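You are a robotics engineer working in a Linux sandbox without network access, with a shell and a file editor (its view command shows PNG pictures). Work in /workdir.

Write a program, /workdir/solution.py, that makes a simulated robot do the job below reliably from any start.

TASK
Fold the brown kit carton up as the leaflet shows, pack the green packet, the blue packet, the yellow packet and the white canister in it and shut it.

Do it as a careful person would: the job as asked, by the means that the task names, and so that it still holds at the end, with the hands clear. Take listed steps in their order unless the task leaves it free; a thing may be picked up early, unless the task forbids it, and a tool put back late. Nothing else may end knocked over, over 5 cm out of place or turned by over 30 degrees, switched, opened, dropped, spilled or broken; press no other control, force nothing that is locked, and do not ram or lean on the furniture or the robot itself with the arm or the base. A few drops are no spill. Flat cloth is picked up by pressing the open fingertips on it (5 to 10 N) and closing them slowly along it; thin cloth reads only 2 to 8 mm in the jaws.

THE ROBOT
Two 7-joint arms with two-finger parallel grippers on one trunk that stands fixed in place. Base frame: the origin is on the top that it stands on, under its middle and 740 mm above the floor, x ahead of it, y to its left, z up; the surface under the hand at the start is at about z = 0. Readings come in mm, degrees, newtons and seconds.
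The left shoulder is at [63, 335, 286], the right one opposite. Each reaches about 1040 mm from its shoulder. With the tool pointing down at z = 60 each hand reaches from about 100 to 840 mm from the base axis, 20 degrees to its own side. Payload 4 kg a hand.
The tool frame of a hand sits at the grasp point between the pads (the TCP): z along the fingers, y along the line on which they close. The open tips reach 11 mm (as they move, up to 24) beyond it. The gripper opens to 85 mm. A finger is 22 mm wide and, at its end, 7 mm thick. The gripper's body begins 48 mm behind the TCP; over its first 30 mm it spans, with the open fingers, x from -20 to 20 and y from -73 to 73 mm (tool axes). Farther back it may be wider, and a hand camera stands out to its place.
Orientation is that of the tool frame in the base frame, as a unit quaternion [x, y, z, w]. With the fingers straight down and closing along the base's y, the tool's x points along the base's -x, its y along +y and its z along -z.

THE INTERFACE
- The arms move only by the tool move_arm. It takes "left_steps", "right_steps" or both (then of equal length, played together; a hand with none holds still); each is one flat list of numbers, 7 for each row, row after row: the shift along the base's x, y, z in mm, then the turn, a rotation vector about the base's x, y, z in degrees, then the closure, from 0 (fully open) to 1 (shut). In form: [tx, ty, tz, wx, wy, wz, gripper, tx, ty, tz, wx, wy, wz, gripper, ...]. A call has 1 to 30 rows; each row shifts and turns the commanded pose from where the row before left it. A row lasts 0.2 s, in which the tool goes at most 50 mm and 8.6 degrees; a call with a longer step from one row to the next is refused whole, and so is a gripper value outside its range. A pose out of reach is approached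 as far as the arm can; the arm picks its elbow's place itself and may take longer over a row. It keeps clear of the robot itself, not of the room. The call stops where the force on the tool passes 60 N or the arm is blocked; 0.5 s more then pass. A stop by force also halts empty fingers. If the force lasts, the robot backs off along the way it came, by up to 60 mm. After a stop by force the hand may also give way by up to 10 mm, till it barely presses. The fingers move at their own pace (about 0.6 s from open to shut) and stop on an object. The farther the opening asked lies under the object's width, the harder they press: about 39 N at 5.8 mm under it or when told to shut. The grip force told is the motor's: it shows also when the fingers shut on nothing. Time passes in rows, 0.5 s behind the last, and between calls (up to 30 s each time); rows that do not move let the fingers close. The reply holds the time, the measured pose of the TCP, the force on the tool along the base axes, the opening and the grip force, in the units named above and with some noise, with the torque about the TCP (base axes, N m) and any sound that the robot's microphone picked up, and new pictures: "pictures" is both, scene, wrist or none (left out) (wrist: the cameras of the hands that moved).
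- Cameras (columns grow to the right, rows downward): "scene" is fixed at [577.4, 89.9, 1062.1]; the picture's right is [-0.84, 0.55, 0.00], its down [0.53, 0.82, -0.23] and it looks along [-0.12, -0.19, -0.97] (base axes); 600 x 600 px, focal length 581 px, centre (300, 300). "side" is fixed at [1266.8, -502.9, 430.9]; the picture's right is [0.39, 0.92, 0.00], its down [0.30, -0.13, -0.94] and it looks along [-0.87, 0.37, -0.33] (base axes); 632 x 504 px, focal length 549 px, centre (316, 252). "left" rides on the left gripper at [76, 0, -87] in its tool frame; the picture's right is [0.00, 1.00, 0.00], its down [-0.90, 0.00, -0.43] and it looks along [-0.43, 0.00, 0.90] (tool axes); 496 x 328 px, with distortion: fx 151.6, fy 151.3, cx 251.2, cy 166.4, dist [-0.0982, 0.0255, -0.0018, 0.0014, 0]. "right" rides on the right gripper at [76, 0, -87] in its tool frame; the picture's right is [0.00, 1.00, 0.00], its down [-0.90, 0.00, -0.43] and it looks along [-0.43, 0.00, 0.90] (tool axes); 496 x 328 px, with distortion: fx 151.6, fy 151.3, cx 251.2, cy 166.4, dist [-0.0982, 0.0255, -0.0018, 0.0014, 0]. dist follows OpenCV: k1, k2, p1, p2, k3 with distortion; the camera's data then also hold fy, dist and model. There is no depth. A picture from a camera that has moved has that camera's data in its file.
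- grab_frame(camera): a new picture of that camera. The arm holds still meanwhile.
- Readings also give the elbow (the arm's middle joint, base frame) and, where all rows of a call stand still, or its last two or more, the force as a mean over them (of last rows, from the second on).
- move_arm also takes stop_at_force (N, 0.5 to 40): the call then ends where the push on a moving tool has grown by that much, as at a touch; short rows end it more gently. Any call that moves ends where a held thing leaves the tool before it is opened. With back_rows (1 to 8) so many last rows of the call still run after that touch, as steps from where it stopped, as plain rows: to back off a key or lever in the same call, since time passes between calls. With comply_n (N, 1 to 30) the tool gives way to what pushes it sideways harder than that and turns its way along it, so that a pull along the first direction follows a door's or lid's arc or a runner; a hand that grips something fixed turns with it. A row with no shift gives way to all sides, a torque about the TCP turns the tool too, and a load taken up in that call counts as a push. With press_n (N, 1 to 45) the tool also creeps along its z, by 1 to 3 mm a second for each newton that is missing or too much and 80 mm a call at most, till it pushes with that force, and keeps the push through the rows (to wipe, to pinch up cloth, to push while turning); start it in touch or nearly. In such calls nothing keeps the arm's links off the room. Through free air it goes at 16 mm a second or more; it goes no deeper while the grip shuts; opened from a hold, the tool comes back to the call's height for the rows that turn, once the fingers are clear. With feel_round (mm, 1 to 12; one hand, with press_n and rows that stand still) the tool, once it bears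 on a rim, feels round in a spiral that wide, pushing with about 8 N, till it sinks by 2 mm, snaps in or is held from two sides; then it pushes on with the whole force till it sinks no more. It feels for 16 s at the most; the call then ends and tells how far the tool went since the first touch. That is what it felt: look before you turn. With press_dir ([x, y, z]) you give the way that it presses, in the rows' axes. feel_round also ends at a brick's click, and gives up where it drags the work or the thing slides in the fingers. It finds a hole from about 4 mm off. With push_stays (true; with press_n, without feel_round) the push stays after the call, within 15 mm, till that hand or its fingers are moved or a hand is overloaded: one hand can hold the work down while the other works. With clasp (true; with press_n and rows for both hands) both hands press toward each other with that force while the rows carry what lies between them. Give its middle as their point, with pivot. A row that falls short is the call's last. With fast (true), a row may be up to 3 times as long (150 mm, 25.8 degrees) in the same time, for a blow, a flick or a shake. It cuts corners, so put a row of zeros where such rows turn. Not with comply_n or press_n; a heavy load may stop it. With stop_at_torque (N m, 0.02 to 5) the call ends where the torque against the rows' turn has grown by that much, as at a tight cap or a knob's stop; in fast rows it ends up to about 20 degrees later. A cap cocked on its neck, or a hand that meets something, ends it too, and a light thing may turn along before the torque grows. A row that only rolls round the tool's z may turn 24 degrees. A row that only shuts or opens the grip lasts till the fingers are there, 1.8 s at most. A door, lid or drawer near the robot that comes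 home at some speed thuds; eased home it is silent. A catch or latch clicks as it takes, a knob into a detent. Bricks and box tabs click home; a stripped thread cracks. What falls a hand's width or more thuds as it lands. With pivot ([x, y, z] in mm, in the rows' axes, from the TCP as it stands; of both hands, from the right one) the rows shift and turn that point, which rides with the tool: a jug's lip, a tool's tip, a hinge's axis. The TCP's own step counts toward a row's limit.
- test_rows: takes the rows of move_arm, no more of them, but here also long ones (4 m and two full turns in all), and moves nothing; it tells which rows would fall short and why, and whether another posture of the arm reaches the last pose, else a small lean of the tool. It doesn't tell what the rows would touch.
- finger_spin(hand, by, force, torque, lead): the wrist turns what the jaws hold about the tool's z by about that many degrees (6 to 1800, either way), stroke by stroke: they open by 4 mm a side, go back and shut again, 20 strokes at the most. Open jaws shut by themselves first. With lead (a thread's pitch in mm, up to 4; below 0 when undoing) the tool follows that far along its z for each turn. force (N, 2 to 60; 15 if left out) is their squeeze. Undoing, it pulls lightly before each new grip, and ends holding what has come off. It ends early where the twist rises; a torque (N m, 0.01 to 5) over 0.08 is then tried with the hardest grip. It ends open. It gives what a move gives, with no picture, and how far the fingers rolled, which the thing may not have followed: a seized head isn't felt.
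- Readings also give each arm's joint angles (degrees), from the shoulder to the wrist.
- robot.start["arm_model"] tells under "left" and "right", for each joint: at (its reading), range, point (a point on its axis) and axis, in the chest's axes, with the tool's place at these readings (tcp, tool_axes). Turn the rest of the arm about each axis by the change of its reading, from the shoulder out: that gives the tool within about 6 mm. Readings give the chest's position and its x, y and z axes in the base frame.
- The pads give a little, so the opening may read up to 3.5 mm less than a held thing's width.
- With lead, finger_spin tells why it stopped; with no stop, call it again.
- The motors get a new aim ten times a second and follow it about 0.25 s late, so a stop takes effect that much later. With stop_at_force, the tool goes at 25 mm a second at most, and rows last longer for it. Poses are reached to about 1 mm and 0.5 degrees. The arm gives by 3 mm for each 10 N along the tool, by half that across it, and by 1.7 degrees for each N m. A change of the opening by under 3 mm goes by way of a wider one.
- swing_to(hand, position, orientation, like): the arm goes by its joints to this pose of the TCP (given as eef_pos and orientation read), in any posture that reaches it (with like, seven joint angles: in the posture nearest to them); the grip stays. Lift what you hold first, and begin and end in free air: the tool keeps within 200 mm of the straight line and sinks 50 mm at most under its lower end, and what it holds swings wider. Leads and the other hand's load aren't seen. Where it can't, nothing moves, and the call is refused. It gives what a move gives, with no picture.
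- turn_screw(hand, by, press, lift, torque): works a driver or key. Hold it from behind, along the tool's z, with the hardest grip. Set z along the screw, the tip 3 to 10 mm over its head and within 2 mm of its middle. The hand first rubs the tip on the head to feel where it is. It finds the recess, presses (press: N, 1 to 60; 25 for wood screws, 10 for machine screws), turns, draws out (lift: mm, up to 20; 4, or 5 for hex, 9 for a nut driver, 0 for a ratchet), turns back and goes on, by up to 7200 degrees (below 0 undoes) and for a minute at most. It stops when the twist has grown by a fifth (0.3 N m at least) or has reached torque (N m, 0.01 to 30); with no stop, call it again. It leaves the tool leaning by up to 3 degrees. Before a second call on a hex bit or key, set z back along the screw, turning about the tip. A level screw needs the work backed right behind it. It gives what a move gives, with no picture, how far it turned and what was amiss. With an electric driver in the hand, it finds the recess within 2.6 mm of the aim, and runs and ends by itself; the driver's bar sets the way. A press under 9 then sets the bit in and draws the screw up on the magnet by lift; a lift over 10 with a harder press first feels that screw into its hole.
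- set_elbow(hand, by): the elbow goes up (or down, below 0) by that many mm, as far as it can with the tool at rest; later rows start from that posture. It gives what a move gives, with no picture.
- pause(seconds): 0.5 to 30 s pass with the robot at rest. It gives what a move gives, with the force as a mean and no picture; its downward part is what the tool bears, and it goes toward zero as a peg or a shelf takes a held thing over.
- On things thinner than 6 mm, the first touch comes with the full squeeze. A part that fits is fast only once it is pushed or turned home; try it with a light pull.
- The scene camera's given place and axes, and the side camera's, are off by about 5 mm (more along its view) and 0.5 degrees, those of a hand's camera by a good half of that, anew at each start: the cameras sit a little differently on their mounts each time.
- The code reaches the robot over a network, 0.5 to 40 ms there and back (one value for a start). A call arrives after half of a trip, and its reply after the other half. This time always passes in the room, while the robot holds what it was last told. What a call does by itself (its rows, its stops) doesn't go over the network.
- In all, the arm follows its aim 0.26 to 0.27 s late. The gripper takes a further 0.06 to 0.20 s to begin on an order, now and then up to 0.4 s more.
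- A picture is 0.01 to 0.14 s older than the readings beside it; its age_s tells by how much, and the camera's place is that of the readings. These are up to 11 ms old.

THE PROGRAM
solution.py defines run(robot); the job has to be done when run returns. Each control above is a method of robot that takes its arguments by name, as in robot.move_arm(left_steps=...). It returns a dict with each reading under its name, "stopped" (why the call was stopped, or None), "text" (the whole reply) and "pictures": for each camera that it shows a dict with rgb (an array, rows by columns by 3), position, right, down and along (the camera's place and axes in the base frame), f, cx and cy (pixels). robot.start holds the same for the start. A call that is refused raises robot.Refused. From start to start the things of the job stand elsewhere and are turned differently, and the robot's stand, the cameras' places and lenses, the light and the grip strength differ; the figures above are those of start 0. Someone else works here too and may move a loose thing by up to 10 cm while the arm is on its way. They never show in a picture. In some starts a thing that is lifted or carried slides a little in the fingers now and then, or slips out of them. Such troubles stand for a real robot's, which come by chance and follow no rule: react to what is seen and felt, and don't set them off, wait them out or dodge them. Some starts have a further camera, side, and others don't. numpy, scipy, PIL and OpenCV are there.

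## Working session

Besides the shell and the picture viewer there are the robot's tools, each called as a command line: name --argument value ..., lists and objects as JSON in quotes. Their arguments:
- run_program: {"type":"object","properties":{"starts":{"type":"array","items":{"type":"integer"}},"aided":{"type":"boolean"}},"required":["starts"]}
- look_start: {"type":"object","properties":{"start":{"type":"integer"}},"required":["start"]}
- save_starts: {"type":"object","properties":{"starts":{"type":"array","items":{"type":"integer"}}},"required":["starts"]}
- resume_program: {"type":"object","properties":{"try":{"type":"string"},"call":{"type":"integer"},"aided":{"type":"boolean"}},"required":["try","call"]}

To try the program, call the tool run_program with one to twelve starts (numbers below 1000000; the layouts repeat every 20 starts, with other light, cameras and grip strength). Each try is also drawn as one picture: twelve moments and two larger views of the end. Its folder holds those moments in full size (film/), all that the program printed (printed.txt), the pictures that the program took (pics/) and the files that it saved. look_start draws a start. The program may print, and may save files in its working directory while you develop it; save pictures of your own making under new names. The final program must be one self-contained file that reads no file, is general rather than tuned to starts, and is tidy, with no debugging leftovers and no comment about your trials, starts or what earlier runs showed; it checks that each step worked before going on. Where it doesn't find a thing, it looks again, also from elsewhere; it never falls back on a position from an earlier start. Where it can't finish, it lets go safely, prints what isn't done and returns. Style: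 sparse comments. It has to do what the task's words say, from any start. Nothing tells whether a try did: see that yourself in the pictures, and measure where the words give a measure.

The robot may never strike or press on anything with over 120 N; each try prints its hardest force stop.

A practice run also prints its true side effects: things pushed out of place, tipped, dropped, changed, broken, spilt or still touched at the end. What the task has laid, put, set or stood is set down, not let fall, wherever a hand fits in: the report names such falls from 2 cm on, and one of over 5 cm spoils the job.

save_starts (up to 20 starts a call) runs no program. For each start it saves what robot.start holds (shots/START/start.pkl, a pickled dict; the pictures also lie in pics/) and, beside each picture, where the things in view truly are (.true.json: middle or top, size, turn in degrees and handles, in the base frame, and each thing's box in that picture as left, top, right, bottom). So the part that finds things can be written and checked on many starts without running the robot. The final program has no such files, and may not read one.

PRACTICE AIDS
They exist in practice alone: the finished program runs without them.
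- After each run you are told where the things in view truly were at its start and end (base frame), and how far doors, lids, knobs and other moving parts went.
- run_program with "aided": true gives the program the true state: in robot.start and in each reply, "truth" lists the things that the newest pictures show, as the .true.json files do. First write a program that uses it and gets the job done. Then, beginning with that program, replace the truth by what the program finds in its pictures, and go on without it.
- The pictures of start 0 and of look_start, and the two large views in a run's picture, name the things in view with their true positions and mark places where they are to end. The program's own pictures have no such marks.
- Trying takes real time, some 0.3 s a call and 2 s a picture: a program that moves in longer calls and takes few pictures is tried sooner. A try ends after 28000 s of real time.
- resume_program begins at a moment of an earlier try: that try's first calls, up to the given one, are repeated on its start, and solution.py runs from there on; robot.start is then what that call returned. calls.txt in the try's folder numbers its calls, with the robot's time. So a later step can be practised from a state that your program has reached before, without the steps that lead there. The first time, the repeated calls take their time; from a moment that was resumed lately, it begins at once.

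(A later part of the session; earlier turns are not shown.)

```bash
cd /workdir; wc -l src/*.py; cat dev/mk.py; cat dev/dbg.py; cat dev/lg.sh
```

```text
  185 src/p1_geo.py
  163 src/p2_arm.py
  361 src/p3_see.py
  224 src/p4_paths.py
  158 src/p5_move.py
  662 src/p6_job.py
 1753 total
import sys,glob,base64,os
o=dict(a.split('=') for a in sys.argv[1:] if '=' in a)
src=''.join(open(f).read() for f in sorted(glob.glob('/workdir/src/p*.py')))
if 'final' not in sys.argv:
    src+=open('/workdir/dev/dbg.py').read()+f"\nLAST={o.get('last')}\nRETRY={o.get('retry',1)}\nRESUME=None\n"
    if 'res' in o:
        b=[open(glob.glob(f'/workdir/runs/{int(r):03d}_*')[0]+'/state.pkl','rb').read() for r in o['res'].split(',')]
        src+="_R=%r\n"%[base64.b64encode(x) for x in b]
        src+='''_run=run
def run(robot):
    global RESUME, RESUME_START
    pick=min(_R,key=lambda b:min(abs(k["t"]-robot.start["time_s"]) for k in pickle.loads(base64.b64decode(b))["hist"]))
    RESUME=pickle.loads(base64.b64decode(pick)); RESUME_START=pickle.loads(base64.b64decode(pick))["start"]
    _run(robot)
'''
    if 'x' in o: src+=open(f"/workdir/dev/{o['x']}.py").read()
open('/workdir/solution.py','w').write(src); compile(src,'s','exec'); print(src.count('\n'),'lines')


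import pickle, base64, traceback, time
np.set_printoptions(precision=1, suppress=True, linewidth=200)
TRUE = {"base": "", "front": "front wall", "top": "wall top", "inner": "inner wall", "back": "back wall", "lid": "lid", "flap": "flap"}
for _s, _n in ((1, "right"), (-1, "left")):
    TRUE.update({("side", _s): _n + " side", ("wing", _s): _n + " lid wing", ("ear", 1, _s): _n + " front ear", ("ear", -1, _s): _n + " back ear"})
def ab(n): return n[:2] if isinstance(n, str) else n[0][0] + "".join("+-"[k < 0] for k in n[1:])
TR = {}; LOG = []; SHOWN = {}
def log(*a):
    LOG.append(" ".join(map(str, a))); open("log.txt", "a").write(LOG[-1] + "\n")
def tbend(n):
    t = TR.get(TRUE[n]) or next((v for k, v in TR.items() if n == "flap" and "flap" in k), None)
    return t and t.get("now")
_call = Hands.call
def call(self, control, **k):
    self.n = getattr(self, "n", 0) + 1
    try: r = _call(self, control, **k)
    except Setback as e: log("  REFUSED", e); raise
    TR.update({t["name"].replace("brown kit carton", "").strip(): t for t in self.reading.get("truth", [])})
    extra = [l for l in self.reading["text"].split("\n") if l and control != "grab_frame" and not l.startswith(("time_s", "left_", "right_", "chest", "left joints", "right joints", "truth", "stops so"))]
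    if extra: log("  !", self.n, control, str(extra)[:170])
    return r
Hands.call = call
_fit = fit_carton
def fit_carton(*a, **k):
    r = _fit(*a, **k); SHOWN["agree"] = r[1]; return r
def report(job, tag):
    c = job.carton; t = TR.get(""); out = [f"  {job.hands.n} {job.hands.reading['time_s']:.0f}s {tag} a{SHOWN.get('agree', 0):.2f}", c.place.round()]
    if t: out.append("err %s" % np.r_[(c.place[:2] - t["centre"][:2]) @ c.frame[:2, :2], wrap(c.place[2] - t["yaw"] + 90)])
    for n in list(PANELS)[1:]:
        tb = tbend(n); v = (c.bends[n], -999 if tb is None else tb)
        if np.abs(vec(*v) - SHOWN.get(n, (0, -999 if tb is None else 0))).max() > 2.5: SHOWN[n] = v; out.append(f"{ab(n)}={v[0]:.0f}" + ("" if tb is None else f"/{tb:.0f}"))
    log(*out)
def wrapm(name, before=None, after=None):
    f = getattr(Job, name)
    def g(self, *a, **k):
        if before: before(self, *a, **k)
        r = f(self, *a, **k)
        if after: after(self, r, *a, **k)
        return r
    setattr(Job, name, g)
wrapm("look", after=lambda j, r, *a, **k: report(j, "look"))
wrapm("survey", after=lambda j, r: (report(j, "survey"), log("  cams", *[f"{n}{c.error}" for n, c in j.eyes.cameras.items()], "leaflet", None if j.planner.leaflet is None else (j.planner.leaflet[:2, 3], TR.get("carton leaflet", {}).get("centre")))))
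def things(j, r, *a, **k):
    bad = [f"{n[0]}:{norm(p[:2] - TR[n]['centre'][:2]):.0f}/{wrap(2 * (p[2] - TR[n]['yaw'])) / 2 * (n[0] != 'w'):.0f}" for n, p in r.items() if n in TR]
    if bad or not TR: log("    things", *bad, *([f"{n[0]}{p.round()}" for n, p in r.items()] if not TR else []))
wrapm("note_things", after=things)
wrapm("best_station", after=lambda j, r, st, steps, R: log("  station", r[0], {ab(k[0]): round(v) for k, v in R.items() if k[1:] == tuple(r[0])}))
wrapm("carry", before=lambda j, n, t, *a: log("  carry", n, j.things[n][1], vec(*t[0])))
wrapm("engage", after=lambda j, r, n: log("  engage", r[0], r[2], type(r[1]).__name__, "F", j.hands.force(r[0]).round()))
def did(j, r, hand, path, **k):
    C = j.carton.frame; T = np.linalg.inv(C) @ j.hands.pose(hand)
    log("      do", j.hands.n, hand[0], (T[:3, 3] + finger_reach(max(0, j.hands.width(hand))) * T[:3, 2]).round(1), "F", (j.hands.force(hand) @ C[:3, :3]).round(), "w%.1f" % j.hands.width(hand))
wrapm("do", after=did)
_learn = Table.learn
def learn(self, spot, there): log("  probe", spot, there); _learn(self, spot, there)
Table.learn = learn
_print = print
def print(*a): log("PRINT", *a); _print(*a)

def snapshot(job, i):
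    j = job
    return dict(i=i, t=j.hands.reading["time_s"], n=getattr(j.hands, "n", 0), aims={h: tuple(a) for h, a in j.hands.aims.items()}, carton=j.carton and (j.carton.place, j.carton.bends),
                table=j.table and (j.table.known, j.table.brinks), stage=j.stage and j.stage is TRAY_STAGE, things=dict(j.things), packed=list(j.packed), parked=set(j.parked),
                leaflet=j.planner.leaflet, cams={n: (c.error, c.cast) for n, c in j.eyes.cameras.items()})
def run(robot):
    hist, first = [], 0
    if RESUME:
        now = dict(robot.start); start = dict(RESUME["start"], **{k: v for k, v in now.items() if k != "pictures"})
        for p in start["pictures"].values(): p["rgb"] = np.full(p.pop("shape"), 120, np.uint8)
        class R:
            def __getattr__(s, k): return start if k == "start" else getattr(robot, k)
        job = j = Job(R()); k = min(RESUME["hist"], key=lambda k: abs(k["t"] - now["time_s"])); first = k["i"]; hist = RESUME["hist"][:first]
        log("resumed", k["t"], now["time_s"]); j.hands.n = k["n"]
        j.hands.aims = {h: Aim(*a) for h, a in k["aims"].items()}; j.carton = Carton(*k["carton"]); j.table = Table(k["table"][0]); j.table.brinks = k["table"][1]
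        j.stage = {None: None, True: TRAY_STAGE, False: LID_STAGE}[k["stage"]]; j.things, j.packed, j.parked = k["things"], k["packed"], k["parked"]
        j.planner.leaflet, j.planner.floor = k["leaflet"], 55
        for n, (e, c) in k["cams"].items(): j.eyes.cameras[n].error, j.eyes.cameras[n].cast = e, c
        keep = RESUME_START
    else:
        job = Job(robot)
        keep = {k: robot.start[k] for k in ("arm_model", "chest position")}
        keep["pictures"] = {n: dict({k: v for k, v in p.items() if k != "rgb"}, shape=p["rgb"].shape) for n, p in robot.start["pictures"].items()}
    t0 = time.time()
    for i, (title, action, *args) in list(enumerate(job.steps()))[first:LAST]:
        hist.append(snapshot(job, i)); pickle.dump(dict(start=keep, hist=hist), open("state.pkl", "wb"))
        log(f"STEP {i} call {hist[-1]['n']} t={hist[-1]['t']:.0f} real={time.time() - t0:.0f}", title, *args)
        try:
            job.attempt(action, *args) if RETRY else action(*args)
        except (GiveUp, Setback) as e:
            print("FAILED", i, title, args, repr(e)); return
        except Exception:
            print("CRASH", i, title, traceback.format_exc()[-900:]); return
    hist.append(snapshot(job, i + 1)); pickle.dump(dict(start=keep, hist=hist), open("state.pkl", "wb"))
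    print("END call", job.hands.n, "real %.0f" % (time.time() - t0), *[f"{ab(n)}={tbend(n):.0f}" for n in list(PANELS)[1:] if tbend(n) is not None])
#!/bin/bash
# lg.sh run [grep -v pattern] [tail]
d=$(ls -d /workdir/runs/$(printf %03d $1)_*); grep -Ev "${2:-      do}" $d/log.txt | cut -c1-190 | tail -${3:-70}
```

```bash
cd /workdir; cat src/p1_geo.py src/p2_arm.py
```

```text
"""Fold the kit carton up, pack the three packets and the canister in it and shut it.

Lengths are in mm and angles in degrees. The carton's frame lies in the middle of its base,
with x toward the front wall and z up.
"""
import itertools
import re
from collections import namedtuple

import cv2
import numpy as np
from scipy.optimize import least_squares
from scipy.spatial.transform import Rotation

X, Y, Z = np.eye(3)
HANDS = ("left", "right")
SIGNS = (1, -1)


class Setback(Exception):
    """A step did not work, and may be tried again."""


class GiveUp(Exception):
    """The job cannot be finished."""


# ---------------------------------------------------------------- geometry

def vec(*values):
    return np.array(values, float)


def sin(deg):
    return np.sin(np.radians(deg))


def cos(deg):
    return np.cos(np.radians(deg))


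def atan(y, x):
    return np.degrees(np.arctan2(y, x))


def wrap(deg):
    return (deg + 180) % 360 - 180


def norm(v):
    return np.linalg.norm(v, axis=-1)


def turn(axis, deg):
    """Rotation about a unit axis; deg may be an array."""
    k = np.cross(np.eye(3), axis)
    deg = np.asarray(deg, float)[..., None, None]
    return np.eye(3) + sin(deg) * k + (1 - cos(deg)) * (k @ k)


def pose(rotation, point):
    T = np.eye(4)
    T[:3, :3], T[:3, 3] = rotation, point
    return T


def shift(offset):
    return pose(np.eye(3), offset)


def about(point, axis, deg):
    rotation = turn(axis, deg)
    return pose(rotation, point - rotation @ point)


def on_table(x, y, yaw):
    return pose(turn(Z, yaw), (x, y, 0))


def apply(T, points):
    return np.asarray(points, float) @ T[:3, :3].T + T[:3, 3]


def at_height(points, z):
    return np.column_stack([np.asarray(points, float)[:, :2], np.full(len(points), z)])


def rectangle(x0, x1, y0, y1):
    return vec((x0, y0), (x1, y0), (x1, y1), (x0, y1))


def hull(points):
    return cv2.convexHull(np.asarray(points, np.float32)[:, :2].copy())[:, 0].astype(float)


def outside(polygon, points):
    """Distance of points from a convex, anticlockwise polygon; negative inside."""
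    along = np.roll(polygon, -1, 0) - polygon
    d = np.asarray(points, float)[..., None, :2] - polygon
    t = np.clip((d * along).sum(-1) / (along * along).sum(-1), 0, 1)
    within = (along[:, 0] * d[..., 1] - along[:, 1] * d[..., 0] >= 0).all(-1)
    return np.where(within, -1, 1) * norm(d - t[..., None] * along).min(-1)


# ---------------------------------------------------------------- the carton and the things

CARD, CREASE_Z, WALL = 3.1, 1.6, 49.2
Panel = namedtuple("Panel", "parent crease out outline")


def cut_blank():
    def across(*half):
        return list(half) + [(x, -y) for x, y in half[::-1]]

    panels = {
        "base": (None, (0, 0), X, across((71.5, 91.5), (-71.5, 91.5))),
        "front": ("base", (71.5, 0), X, across((120.7, 93), (71.5, 93))),
        "top": ("front", (120.7, 0), X, across((127.5, 90), (120.7, 90))),
        "inner": ("top", (127.5, 0), X, across((175, 38), (178, 39), (178, 67), (175, 68), (175, 87), (127.5, 90))),
        "back": ("base", (-71.5, 0), -X, across((-71.5, 93), (-120.6, 93))),
        "lid": ("back", (-120.6, 0), -X, across((-120.6, 87), (-254, 87))),
        "flap": ("lid", (-254, 0), -X, across((-254, 82), (-294.5, 70))),
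    }
    wing = (-126.5, 87), (-130, 97), (-138, 106), (-150, 115.5), (-171.5, 127), (-231, 127.5), (-245.5, 87)
    for s in SIGNS:
        panels["side", s] = ("base", (0, s * 91.5), s * Y, rectangle(-68.3, 68.3, s * 91.5, s * 140.7))
        panels["wing", s] = ("lid", (-203, s * 87), s * Y, [(x, s * y) for x, y in wing])
        for end, tip in ((1, 126), (-1, 123.7)):
            ear = (68.3, 95.5), (tip, 95.5), (tip, 128.5), (tip - 18, 138), (68.3, 138)
            panels["ear", end, s] = (("side", s), (end * 68.3, s * 117), end * X, [(end * x, s * y) for x, y in ear])
    return {name: Panel(parent, vec(*crease, CREASE_Z), out, vec(*outline))
            for name, (parent, crease, out, outline) in panels.items()}


PANELS = cut_blank()


class Carton:
    """Where the carton lies and how far each crease is bent."""

    def __init__(self, place, bends=()):
        self.place = vec(*place)
        self.bends = {**dict.fromkeys(PANELS, 0.0), **dict(bends)}
        self.frame = on_table(*place)

    def moved(self, place):
        return Carton(place, self.bends)

    def bent(self, bends):
        return Carton(self.place, {**self.bends, **bends})

    def panel_frames(self):
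        frames = {None: self.frame}
        for name, p in PANELS.items():
            frames[name] = frames[p.parent] @ about(p.crease, (p.out[1], -p.out[0], 0), self.bends[name])
        return frames

    def slabs(self):
        """For each panel, the corners of its lower and its upper face."""
        frames = self.panel_frames()
        return {name: np.stack([apply(frames[name], at_height(p.outline, z)) for z in (0.1, CARD)])
                for name, p in PANELS.items()}

    def corners(self):
        return np.vstack([slab[1] for slab in self.slabs().values()])


THING_HEIGHT = 18
Thing = namedtuple("Thing", "length width slot")
THINGS = {
    "green packet": Thing(54, 38, (-30, 29)),
    "blue packet": Thing(54, 38, (-30, -29)),
    "yellow packet": Thing(45, 30, (27, 29)),
    "white canister": Thing(30, 30, (27, -29)),
}

# The leaflet is a slanted board on a stand; it faces its frame's -y.
BOARD = vec((-210, -96, 0), (210, -96, 0), (210, 45, 265), (-210, 45, 265))
STAND = rectangle(-210, 210, -96, 96)


def leaflet_distance(leaflet, points):
    x, y, z = np.moveaxis(apply(np.linalg.inv(leaflet), points), -1, 0)
    faces = np.stack([np.abs(x) - 210, -0.883 * (y + 96) + 0.470 * z, y - 96, z - 265], -1)
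    return np.where(faces.max(-1) > 0, norm(np.maximum(faces, 0)), faces.max(-1))


# ---------------------------------------------------------------- the arms

UPPER_ARM, FOREARM, HAND = 421.0, 314.4, 311.0
TIP = 24.0
SWIVELS = vec(0, 25, -25, 50, -50)
HAND_BALLS = vec(
    (0, 0, 10, 14), (0, 25, -30, 18), (0, -25, -30, 18), (0, 45, -60, 25), (0, -45, -60, 25), (0, 0, -90, 42),
    (0, 0, -140, 46), (0, 0, -200, 46), (0, 0, -260, 46), (78, 0, -90, 24), (58, 28, -152, 22), (58, -28, -152, 22),
    (-48, 0, -115, 26))
FOREARM_AT, UPPER_ARM_AT = np.linspace(0, 1, 5)[:, None], np.linspace(0.2, 0.8, 4)[:, None]
RADII = np.r_[HAND_BALLS[:, 3], [50] * len(FOREARM_AT), [55] * len(UPPER_ARM_AT)]
MAST = vec(*[(0, 0, z, max(50, 20 + 0.25 * z)) for z in (30, 100, 180, 280, 400, 550, 700)])


def upright(camera_side):
    """Tool axes with the fingers straight down."""
    return np.column_stack([camera_side, np.cross(-Z, camera_side), -Z])


class Arm:
    """A shoulder-elbow-wrist arm. Its angles q are the joint readings with like signs on both sides."""

    def __init__(self, start, hand):
        self.side = 1 if hand == "left" else -1
        self.signs = vec(-self.side, 1, self.side, 1, self.side, 1, self.side)
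        joints = vec(*start["arm_model"][hand]["point"]) + start["chest position"]
        self.shoulder = vec(*joints[0, :2], joints[1, 2])
        self.column = vec(*[(*self.shoulder[:2], z, 55) for z in np.linspace(30, self.shoulder[2], 5)])

    def solve(self, T, swivel):
        """Angles for poses T with the third joint at swivel; NaN where they are out of reach."""
        R = T[..., :3, :3]
        d = T[..., :3, 3] - HAND * R[..., 2] - self.shoulder
        with np.errstate(invalid="ignore"):
            q4 = np.degrees(np.arccos((norm(d) ** 2 - UPPER_ARM ** 2 - FOREARM ** 2) / (2 * UPPER_ARM * FOREARM)))
            aside = FOREARM * sin(q4) * sin(swivel)
            ahead = np.sqrt(norm(d[..., :2]) ** 2 - aside ** 2)
        q1 = wrap(atan(d[..., 1], d[..., 0]) - atan(aside, ahead))
        q2 = atan(ahead, d[..., 2]) - atan(FOREARM * sin(q4) * cos(swivel), UPPER_ARM + FOREARM * cos(q4))
        W = np.swapaxes(turn(Z, q1) @ turn(Y, q2) @ turn(Z, swivel) @ turn(Y, q4), -1, -2) @ R
        wrist = (atan(W[..., 1, 2], W[..., 0, 2]), atan(norm(W[..., :2, 2]), W[..., 2, 2]),
                 atan(-W[..., 2, 1], W[..., 2, 0]))
        return np.stack(np.broadcast_arrays(q1, q2, swivel, q4, *wrist), -1)

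    def links(self, q):
        """Elbow, wrist, tool point and tool axes."""
        q = np.moveaxis(q, -1, 0)
        upper = turn(Z, q[0]) @ turn(Y, q[1])
        fore = upper @ turn(Z, q[2]) @ turn(Y, q[3])
        axes = fore @ turn(Z, q[4]) @ turn(Y, q[5]) @ turn(Z, q[6] + 180)
        elbow = self.shoulder + UPPER_ARM * upper[..., 2]
        wrist = elbow + FOREARM * fore[..., 2]
        return elbow, wrist, wrist + HAND * axes[..., 2], axes

    def balls(self, q):
        return self.balls_on(*self.links(q))

    def balls_on(self, elbow, wrist, point, axes):
        """Centres of the balls that stand for hand, forearm and upper arm."""
        elbow, wrist, point = elbow[..., None, :], wrist[..., None, :], point[..., None, :]
        return np.concatenate([point + HAND_BALLS[:, :3] @ np.swapaxes(axes, -1, -2),
                               wrist + FOREARM_AT * (elbow - wrist),
                               elbow + UPPER_ARM_AT * (self.shoulder - elbow)], -2)

    def tool_pose(self, q):
        _, _, point, axes = self.links(q)
        return pose(axes, point)

    def poised(self, bearing, radius, z, roll=0):
        """Angles with the tool pointing down, at a bearing from the shoulder."""
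        out = turn(Z, bearing) @ X
        q = self.solve(pose(upright(out), self.shoulder * (1, 1, 0) + radius * out + z * Z), 0)
        return np.r_[q[:6], roll]


def joint_margin(q):
    low, high = vec(-175, -126, -175, 8, -175, 0, -175), vec(175, 126, 175, 145, 175, 117, 175)
    return (np.minimum(q - low, high - q) * (1, 1, 1, 1.5, 1, 1, 1)).min(-1)


def ball_gap(a, radii_a, b, radii_b):
    squares = (a * a).sum(-1)[..., :, None] + (b * b).sum(-1)[..., None, :] - 2 * a @ np.swapaxes(b, -1, -2)
    return (np.sqrt(np.maximum(squares, 0)) - radii_a[:, None] - radii_b).min((-1, -2))


Way = namedtuple("Way", "score hand index q")


class Planner:
    """Rates paths by their room: degrees from the joint limits or mm from obstacles, whichever is less."""

    ENOUGH = 28

    def __init__(self, start):
        self.arms = {hand: Arm(start, hand) for hand in HANDS}
        self.fixed = np.vstack([MAST] + [arm.column for arm in self.arms.values()])
        self.leaflet, self.floor = None, 0

    def room(self, balls, obstacles=None):
        room = ball_gap(balls[..., :-2, :], RADII[:-2], self.fixed[:, :3], self.fixed[:, 3])
        if obstacles is not None:
            room = np.minimum(room, ball_gap(balls, RADII, obstacles[:, :3], obstacles[:, 3]))
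        if self.leaflet is not None:
            room = np.minimum(room, (leaflet_distance(self.leaflet, balls) - RADII).min(-1) - 10)
        return room

    def rate(self, hand, paths, obstacles=None):
        """Score, angles and balls of each path (an array of poses) in its best posture."""
        arm = self.arms[hand]
        q = arm.solve(paths[:, None], SWIVELS[:, None])
        balls = arm.balls(q)
        room = np.nan_to_num(np.minimum(joint_margin(q), self.room(balls, obstacles)), nan=-99).min(-1)
        room[(np.abs(np.diff(q, axis=2)) > 150).any((2, 3))] = -99
        score = np.minimum(room, self.ENOUGH) - 0.05 * np.abs(SWIVELS) + 0.02 * arm.side * -SWIVELS
        best = np.arange(len(paths)), score.argmax(1)
        return score[best], q[best], balls[best]

    def one_hand(self, paths, obstacles, cost=0):
        ways = []
        for hand in HANDS:
            score, q, _ = self.rate(hand, paths, obstacles[hand])
            score = score - cost - 0.02 * np.nan_to_num(np.abs(q[:, :, [0, 6]]).max(1).sum(-1))
            ways.append(Way(score.max(), hand, score.argmax(), q[score.argmax()]))
        return max(ways, key=lambda way: way.score)

    def two_hands(self, holds, works):
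        """The best pair of a holding and a working path. The holder arrives alone, and the worker leaves alone."""
        pairs = []
        for holder, worker in (HANDS, HANDS[::-1]):
            (hold_score, hold_q, a), (work_score, work_q, b) = self.rate(holder, holds), self.rate(worker, works)
            score = np.minimum.outer(hold_score, work_score)
            i, j = np.nonzero(score >= 0)
            if len(i):
                gap = ball_gap(a[i][:, 1:, None], RADII, b[j][:, None, :-1], RADII).min((1, 2))
                score[i, j] = np.minimum(score[i, j], 1.5 * gap + 12)
            score -= np.add.outer(np.linspace(0, 3, len(holds)), np.linspace(0, 3, len(works)))
            i, j = np.unravel_index(score.argmax(), score.shape)
            pairs.append((Way(score[i, j], holder, i, hold_q[i]), Way(score[i, j], worker, j, work_q[j])))
        return max(pairs, key=lambda pair: pair[0].score)

    def route(self, hand, start, goal, obstacles):
        """Postures through which the arm swings clear of everything from start to goal."""
        arm = self.arms[hand]

        def exits(q):
            raised = [arm.solve(shift(lift * Z) @ arm.tool_pose(q), q[2]) for lift in (110, 240)]
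            hubs = [arm.poised(q[0], 330, 400, q[6])]
            return [[]] + [[p] for p in raised + hubs if joint_margin(p) > 3 and np.abs(p - q).max() < 100]

        def rated(postures):
            q = np.vstack([np.linspace(a, b, 2 + int(np.abs(b - a).max() / 4)) for a, b in zip(postures, postures[1:])])
            balls = arm.balls(q)
            room = np.minimum(self.room(balls, obstacles), (balls[..., 2] - RADII).min(-1) - self.floor)
            wanted = np.minimum(35, np.minimum(room[0] + 2 * np.arange(len(q)), room[-1] + 2 * np.arange(len(q))[::-1]))
            return min(0, (room - wanted).min() + 2) - 0.02 * len(q) - 0.5 * len(postures), room.min()

        routes = [[start, *a, *b, goal] for a in exits(start) for b in exits(goal)]
        ratings = [rated(route) for route in routes]
        if max(ratings)[1] < -15:
            raise Setback("the arm has no free way")
        return routes[ratings.index(max(ratings))]
```

```bash
cd /workdir; cat src/p4_paths.py src/p5_move.py
```

```text
# ---------------------------------------------------------------- how the hands meet the carton

Aim = namedtuple("Aim", "T gap")
HOVER = 110


def finger_reach(gap):
    return np.sqrt(57.5 ** 2 - (0.502 * gap - 5.7) ** 2) - 33


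def aim(point, axes, gap=0.0, ahead=0.0):
    """The tool pose that puts the middle of the fingertips, or a spot ahead of it, at a point."""
    return Aim(pose(axes, point - axes @ vec(ahead, 0, finger_reach(gap))), gap)


def lean(toward, deg):
    return turn(np.cross(Z, toward), deg)


def poses(aims):
    return np.stack([a.T for a in aims])


class Press:
    """Shut fingertips that hold the card down, leaning away from the other hand."""

    def __init__(self, spot, toward, tilt, flip):
        self.spot, self.flip = spot, flip
        self.axes = lean(toward, tilt) @ upright(flip * toward)
        self.keys = [self.at(HOVER), self.at(0)]

    def at(self, z):
        return aim(vec(*self.spot, z), self.axes, ahead=11 * self.flip)


def presses(spot, away):
    return [Press(spot, turn(Z, skew) @ away, tilt, flip)
            for skew, tilt in ((0, 22), (35, 22), (-35, 22), (0, 10)) for flip in SIGNS]


class Edge:
    """Shut fingertips that work a panel with their narrow face, placed from its crease."""

    def __init__(self, name, length, flip, tilt=20, aside=0):
        self.name, self.length, self.flip, self.tilt = name, length, flip, tilt
        self.out = PANELS[name].out
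        self.crease = PANELS[name].crease * (1, 1, 0) + aside * Y

    def at(self, out, z, tilt=0):
        axes = lean(self.out, tilt) @ upright(self.flip * self.out)
        return aim(self.crease + out * self.out + z * Z, axes, ahead=-11 * self.flip)

    def ramp(self, bite, radius):
        """Get under the edge of a loosened panel and lift it to 60 degrees, sliding in to the radius."""
        r = self.length
        path = [self.at(r + 10, 12), self.at(r + 10, 3), self.at(r + 6, -0.5), self.at(r, -0.5)]
        path += [self.at(r - bite, -0.5)] * 2
        for a in np.arange(0, 61, 3 if r > 80 else 5)[1:]:
            tilt = min(self.tilt, 0.8 * np.degrees(np.arcsin(min(1, r * sin(a) / 22))))
            d = np.interp(a, (25, 60), (r - bite, radius))
            path.append(self.at(d * cos(a), d * sin(a) - 0.5, tilt))
        return path

    def behind(self, radius, angle, tilt, height=CREASE_Z):
        """Against the outer face of a panel that stands at this angle on a crease at this height."""
        return self.at(radius * cos(angle) + 1.5 * sin(angle), height + radius * sin(angle) - 1.5 * cos(angle), tilt)


class Fold(Edge):
    """Bends one short panel past the angle that it is to keep."""

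    def __init__(self, name, length, flip, peak, tilt=20):
        super().__init__(name, length, flip, tilt)
        radius = length - (14 if length > 45 else 10)
        self.push = [self.behind(radius, a, tilt * np.clip((160 - a) / 60, 0, 1)) for a in np.linspace(70, peak, 9)]
        self.path = self.ramp(6, radius) + self.push
        self.leave = [self.at(-5, 35), self.at(10, 60), self.at(15, HOVER)]
        self.keys = [self.at(length + 10, HOVER), self.path[3], self.push[0], self.push[-1], self.leave[-1]]


class Roll(Edge):
    """Raises the front wall with all that hangs on it, and pushes the inner wall over."""

    def __init__(self, flip):
        super().__init__("front", 103.5, flip, 25)
        self.path = self.ramp(8, 85) + [self.at(85 * cos(a), CREASE_Z + 85 * sin(a), 25) for a in range(65, 96, 5)]
        self.push = [self.at(-3 - 35 * sin(b) + 1.5 * cos(b), 50.8 + 35 * cos(b) + 1.5 * sin(b),
                             25 * min(1, (130 - b) / 60)) for b in range(15, 91, 15)]
        self.leave = [self.at(-30, 70), self.at(0, 100), self.at(45, HOVER + 10)]
        self.keys = [self.at(113, HOVER), self.path[3], self.path[18], self.path[-1], self.push[-1], self.leave[-1]]


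class Lid(Edge):
    """Raises back wall and lid from below, pushes the lid over and then backs the wall."""

    def __init__(self, flip, aside=0):
        super().__init__("back", 223, flip, 25, aside)
        self.path = [self.at(245, 30, 25)] * 2
        for a in range(10, 91, 5):
            r = np.interp(a, (10, 50), (190, 168))
            self.path.append(self.at(r * cos(a), CREASE_Z + r * sin(a), 25))
        self.push = [self.behind(np.interp(b, (10, 60), (112, 72)), 90 + b, 25, 50.7) for b in (*range(10, 61, 10), 65)]
        self.keys = [self.at(245, 190, 25), self.path[0], self.path[10], self.path[-1], self.push[-1],
                     self.at(0, 35, 7), self.at(20, HOVER, 7)]


class EarJaws:
    """Open jaws: one finger swings an ear inward, and both then squeeze it against its side wall."""

    def __init__(self, end, side, flip):
        axes, gap = upright(flip * X), 48

        def swing(a, z=13.5):
            along, inward = vec(end * cos(a), -side * sin(a), 0), vec(-end * sin(a), -side * cos(a), 0)
            corner = vec(end * 68.3, side * 92.5, z) + (44 if a > 0 else 38) * along - 1.5 * inward
            return aim(corner + vec(end * 11, side * (gap / 2 + 7 * np.clip((100 - a) / 20, 0, 1)), 0), axes, gap)

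        def pinch(width, z=12):
            return aim(vec(end * 41, side * (93 - width / 2), z), axes, width)

        self.path = [swing(-40, 80)] + [swing(-40)] * 2 + [swing(a) for a in np.linspace(-20, 130, 16)]
        self.path += [pinch(38)] * 2 + [pinch(23)] * 3
        self.leave = [pinch(38)] * 3 + [pinch(38, HOVER)]
        self.keys = [swing(-40, HOVER), swing(-40), swing(90), pinch(23), self.leave[-1]]


class WallJaws:
    """Jaws astride the front wall, closing along the carton's x."""

    def __init__(self, flip, y=0, aside=0):
        self.y, self.axes = y, lean(Y, aside) @ upright(flip * Y)
        self.sink = 11 * abs(sin(aside))
        self.keys = [self.at(68, HOVER, 40), self.at(68, 28, 40)]

    def at(self, x, z, gap, tilt=0):
        return aim(vec(x, self.y, z + self.sink), lean(X, tilt) @ self.axes, gap)


class Lock(WallJaws):
    """Pinches the inner wall down against the front wall until its tabs reach their slots."""

    def __init__(self, flip):
        super().__init__(flip)
        self.path = [self.inner(x, z, 55, 20) for x, z in ((110, 74), (110, 74), (72, 73), (39, 59.5), (38, 53.5))]
        self.path += [self.inner(37.5, 49, 40, 20), self.inner(37.5, 41, 40, 20), self.squeeze(34, 10, 30)]
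        self.down = [self.squeeze(30, 0, 20), self.squeeze(26, -8, 13), self.squeeze(26, -15, 10)]
        self.finish = [Aim(self.squeeze(width, tilt, z).T, 0)
                       for width, tilt, z in ((17.5, -15, 10), (15, -10, 10), (12, -5, 10), (9.5, 0, 10))]
        self.keys = [self.inner(110, HOVER + 20, 55, 20), self.path[0], self.path[4], self.path[-1], self.down[-1]]

    def inner(self, x, z, gap, tilt):
        return self.at(x + gap / 2 * cos(tilt), z - gap / 2 * sin(tilt), gap, tilt)

    def squeeze(self, gap, tilt, z):
        outer = 73.5 + 0.5 * max(0, -(min(50, z + 35) - z) * sin(tilt) / cos(tilt))
        return self.inner(outer - gap * cos(tilt), z, gap, tilt)


class Tuck(WallJaws):
    """Holds a corner of the front wall, then steers the flap in with one finger and the lid with the other."""

    def __init__(self, side, flip, aside):
        super().__init__(flip, side * 45, side * aside)
        self.corner = WallJaws(flip, side * 80, side * 28)
        self.keys = [self.corner.at(69, HOVER + 20, 0), self.corner.at(69, 50, 0),
                     self.at(41, 125, 70), self.at(40, 92, 70), self.at(30, 55, 70)]


class WingJaws:
    """Jaws that pinch an upright wing and so turn lid and back wall about the back wall's crease."""

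    def __init__(self, side, flip):
        self.side, self.axes = side, lean(-X, 25) @ upright(-flip * X)
        self.keys = [self.at(0, 55, HOVER), self.at(0, 55), self.at(45, 0), self.at(45, 55, 55), self.at(45, 55, 55)]

    def at(self, angle, gap, lift=0):
        T, _ = aim(vec(-198, self.side * (88.5 + 11.5 * gap / 55), 12 + lift), self.axes, gap)
        return Aim(about(PANELS["back"].crease, Y, angle) @ T, gap)


class Step:
    """The ways in which one hand may hold the carton while the other works on it."""

    def __init__(self, holds, works):
        self.holds, self.works = holds, works
        self.keys = [np.stack([poses(way.keys) for way in ways]) for ways in (holds, works)]

    def plan(self, planner, carton):
        return planner.two_hands(*[carton.frame @ keys for keys in self.keys])


def wall_grips():
    return [WallJaws(flip, 0, aside) for aside in (0, 20, -20) for flip in SIGNS]


TRAY_STEPS = {
    "front": Step(presses((-25, 0), -X), [Roll(flip) for flip in SIGNS]),
    "inner": Step(presses((-25, 0), -X), [Lock(flip) for flip in SIGNS]),
    **{("side", s): Step(presses((0, -s * 40), -s * Y), [Fold(("side", s), WALL, flip, 149) for flip in SIGNS])
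       for s in SIGNS},
    **{("ear", end, s): Step(presses((0, -s * 40), -s * Y), [EarJaws(end, s, flip) for flip in SIGNS])
       for s in SIGNS for end in SIGNS},
}
LID_STEPS = {
    "lid": Step([Tuck(s, flip, aside) for aside in (20, 0) for s in SIGNS for flip in SIGNS],
                [Lid(flip) for flip in SIGNS]),
    "flap": Step(presses((-125, 0), X), [Fold("flap", 40, flip, 95) for flip in SIGNS]),
    **{("wing", s): Step(presses((-203, -s * 42), -s * Y),
                         [Fold(("wing", s), 39.5, flip, 152, tilt) for tilt in (20, 12) for flip in SIGNS])
       for s in SIGNS},
    "pinch": Step(wall_grips(), [WingJaws(s, flip) for flip in SIGNS for s in SIGNS]),
    "back": Step(wall_grips(), [Lid(flip) for flip in SIGNS]),
}

# A stage has its steps, the spots that need the table under them, the spots where fingers come down beside
# the card, and which of the gaps in Job.clearances must be open.
Stage = namedtuple("Stage", "steps support fingers clear")
TRAY_STAGE = Stage(TRAY_STEPS, rectangle(-60, 60, -80, 80),
                   vec((198, 0), *[(x, s * y) for s in SIGNS for x, y in ((0, 162), (108, 174), (-108, 174))]),
                   [0, 1, 2, 6])
LID_STAGE = Stage(LID_STEPS, rectangle(-235, 60, -80, 80),
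                  vec((-316, 0), (-328, 0), (-203, 148), (-203, -148), (95, 0)), slice(None))


# ---------------------------------------------------------------- moving

def other(hand):
    return HANDS[hand == "left"]


def raised(target, by):
    return Aim(shift(by * Z) @ target.T, target.gap)


def between(a, b, share):
    spin = Rotation.from_matrix(b[:3, :3] @ a[:3, :3].T).as_rotvec()
    return pose(Rotation.from_rotvec(share * spin).as_matrix() @ a[:3, :3], a[:3, 3] + share * (b[:3, 3] - a[:3, 3]))


def difference(a, b):
    """Shift and rotation vector from pose a to pose b."""
    return b[:3, 3] - a[:3, 3], np.degrees(Rotation.from_matrix(b[:3, :3] @ a[:3, :3].T).as_rotvec())


class Hands:
    """Drives both arms and keeps the latest readings."""

    def __init__(self, robot, planner):
        self.robot, self.planner = robot, planner
        self.reading = robot.start
        self.aims = {hand: Aim(self.pose(hand), min(85, self.width(hand))) for hand in HANDS}
        self.heard = ""

    def pose(self, hand):
        return pose(Rotation.from_quat(self.reading[hand + "_orientation"]).as_matrix(), self.reading[hand + "_eef_pos"])

    def force(self, hand):
        return vec(*self.reading[hand + "_force"])

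    def width(self, hand):
        return self.reading[hand + "_grip_width"]

    def angles(self, hand):
        return self.planner.arms[hand].signs * self.reading[hand + "_joint angles"]

    def balls(self, hand):
        T = self.pose(hand)
        links = vec(*self.reading[hand + "_elbow"]), T[:3, 3] - HAND * T[:3, 2], T[:3, 3], T[:3, :3]
        return np.column_stack([self.planner.arms[hand].balls_on(*links), RADII])

    def call(self, control, **arguments):
        try:
            self.reading = {**self.reading, "stopped": None, **getattr(self.robot, control)(**arguments)}
        except self.robot.Refused as refusal:
            raise Setback(f"{control} was refused: {refusal}") from refusal
        if self.reading["stopped"]:
            self.aims = {hand: Aim(self.pose(hand), self.aims[hand].gap) for hand in HANDS}
        self.heard += self.reading["text"]
        return self.reading["stopped"]

    def pause(self, seconds):
        self.call("pause", seconds=seconds)

    def move(self, paths, step=45, settle=2, touch=None):
        """Lead each hand through its aims, in step with the other. With touch (N), tell if it met something."""
        rows = {hand: [self.aims[hand]] for hand in paths}
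        for i in range(max(map(len, paths.values()))):
            legs = {hand: (rows[hand][-1].T, path[min(i, len(path) - 1)]) for hand, path in paths.items()}
            sizes = [norm(vec(*difference(T, goal.T))) / (step, 8) for T, goal in legs.values()]
            count = max(1, int(np.ceil(np.max(sizes))))
            for hand, (T, goal) in legs.items():
                rows[hand] += [Aim(between(T, goal.T, (k + 1) / count), goal.gap) for k in range(count)]
        rows = {hand: row[1:] + row[-1:] * settle for hand, row in rows.items()}
        for first in range(0, len(rows[hand]), 30):
            before, arguments = dict(self.aims), {"stop_at_force": touch} if touch else {}
            for hand, row in rows.items():
                arguments[hand + "_steps"] = steps = []
                for target in row[first:first + 30]:
                    steps += np.r_[np.concatenate(difference(self.aims[hand].T, target.T)), 1 - target.gap / 85].tolist()
                    self.aims[hand] = target
            stopped = self.call("move_arm", **arguments)
            if stopped and "held thing" in stopped:
                row_number = re.search(r"row (\d+)", stopped)
                first += max(0, int(row_number.group(1)) - 3) if row_number else 0
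                return self.move({h: rows[h][first:] if h in rows else [before[h]] for h in HANDS}, step, 0, touch)
            if stopped and touch:
                return True
            if stopped:
                raise Setback(f"the arm was stopped: {stopped}")
        if any(norm(difference(self.aims[hand].T, self.pose(hand))[0]) > 35 for hand in paths):
            self.aims.update({hand: Aim(self.pose(hand), self.aims[hand].gap) for hand in paths})
            raise Setback("the arm fell short")
        return False

    def set_gap(self, hand, gap):
        self.move({hand: [Aim(self.aims[hand].T, gap)]}, settle=3)

    def swing(self, hand, T, q):
        if self.call("swing_to", hand=hand, position=T[:3, 3].tolist(), like=(self.planner.arms[hand].signs * q).tolist(),
                     orientation=Rotation.from_matrix(T[:3, :3]).as_quat().tolist()):
            raise Setback(f"the arm was stopped: {self.reading['stopped']}")
        self.aims[hand] = Aim(T, self.aims[hand].gap)

    def travel(self, hand, q, obstacles, target=None):
        """Swing to a posture through free air, in hops short enough to keep the tool on the planned way."""
        arm = self.planner.arms[hand]

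        def hops(a, b):
            points = arm.links(np.linspace(a, b, 9))[2]
            bulge = norm(points - np.linspace(points[0], points[-1], 9)).max()
            sag = min(points[0, 2], points[-1, 2]) - points[:, 2].min()
            return [b] if bulge < 110 and sag < 25 else hops(a, (a + b) / 2) + hops((a + b) / 2, b)

        route = self.planner.route(hand, self.angles(hand), q, np.vstack([obstacles, self.balls(other(hand))]))
        postures = [p for a, b in zip(route, route[1:]) for p in hops(a, b)]
        for p in postures[:-1]:
            self.swing(hand, arm.tool_pose(p), p)
        self.swing(hand, target.T if target else arm.tool_pose(q), q)
        if target and abs(target.gap - self.aims[hand].gap) > 1:
            self.set_gap(hand, target.gap)


class Eyes:
    def __init__(self, hands):
        self.hands = hands
        self.cameras = {name: Camera(name, picture) for name, picture in hands.robot.start["pictures"].items()
                        if name in CAMERA_DOUBT}

    def look(self, names=None):
        views = []
        for name in names or self.cameras:
            if name in self.cameras:
                self.hands.call("grab_frame", camera=name)
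                body = [self.hands.balls(hand)[len(HAND_BALLS) * (hand == name):] for hand in HANDS]
                body = np.vstack(body + [arm.column for arm in self.hands.planner.arms.values()]) + (0, 0, 0, 7)
                views.append(View(self.cameras[name], self.hands.reading["pictures"][name], body))
                views[-1].sort_out(self.hands.planner.leaflet)
        return views


class Table:
    """What is known of the table's top: it is convex, and things stand on it."""

    def __init__(self, points):
        self.known = hull(points)
        self.brinks = []

    def doubt(self, points):
        """How far each point lies beyond the known part; infinite past a spot where the table was missed."""
        doubt = np.maximum(0, outside(self.known, points))
        for spot, out in self.brinks:
            doubt[(doubt > 0) & ((points[:, :2] - spot) @ out > -25)] = np.inf
        return doubt

    def learn(self, spot, there):
        if there:
            self.known = hull(np.vstack([self.known, spot + rectangle(-3, 3, -3, 3)]))
        else:
            slope = outside(self.known, spot + np.eye(2)) - outside(self.known, spot)
            self.brinks.append((spot, slope / norm(slope)))
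```

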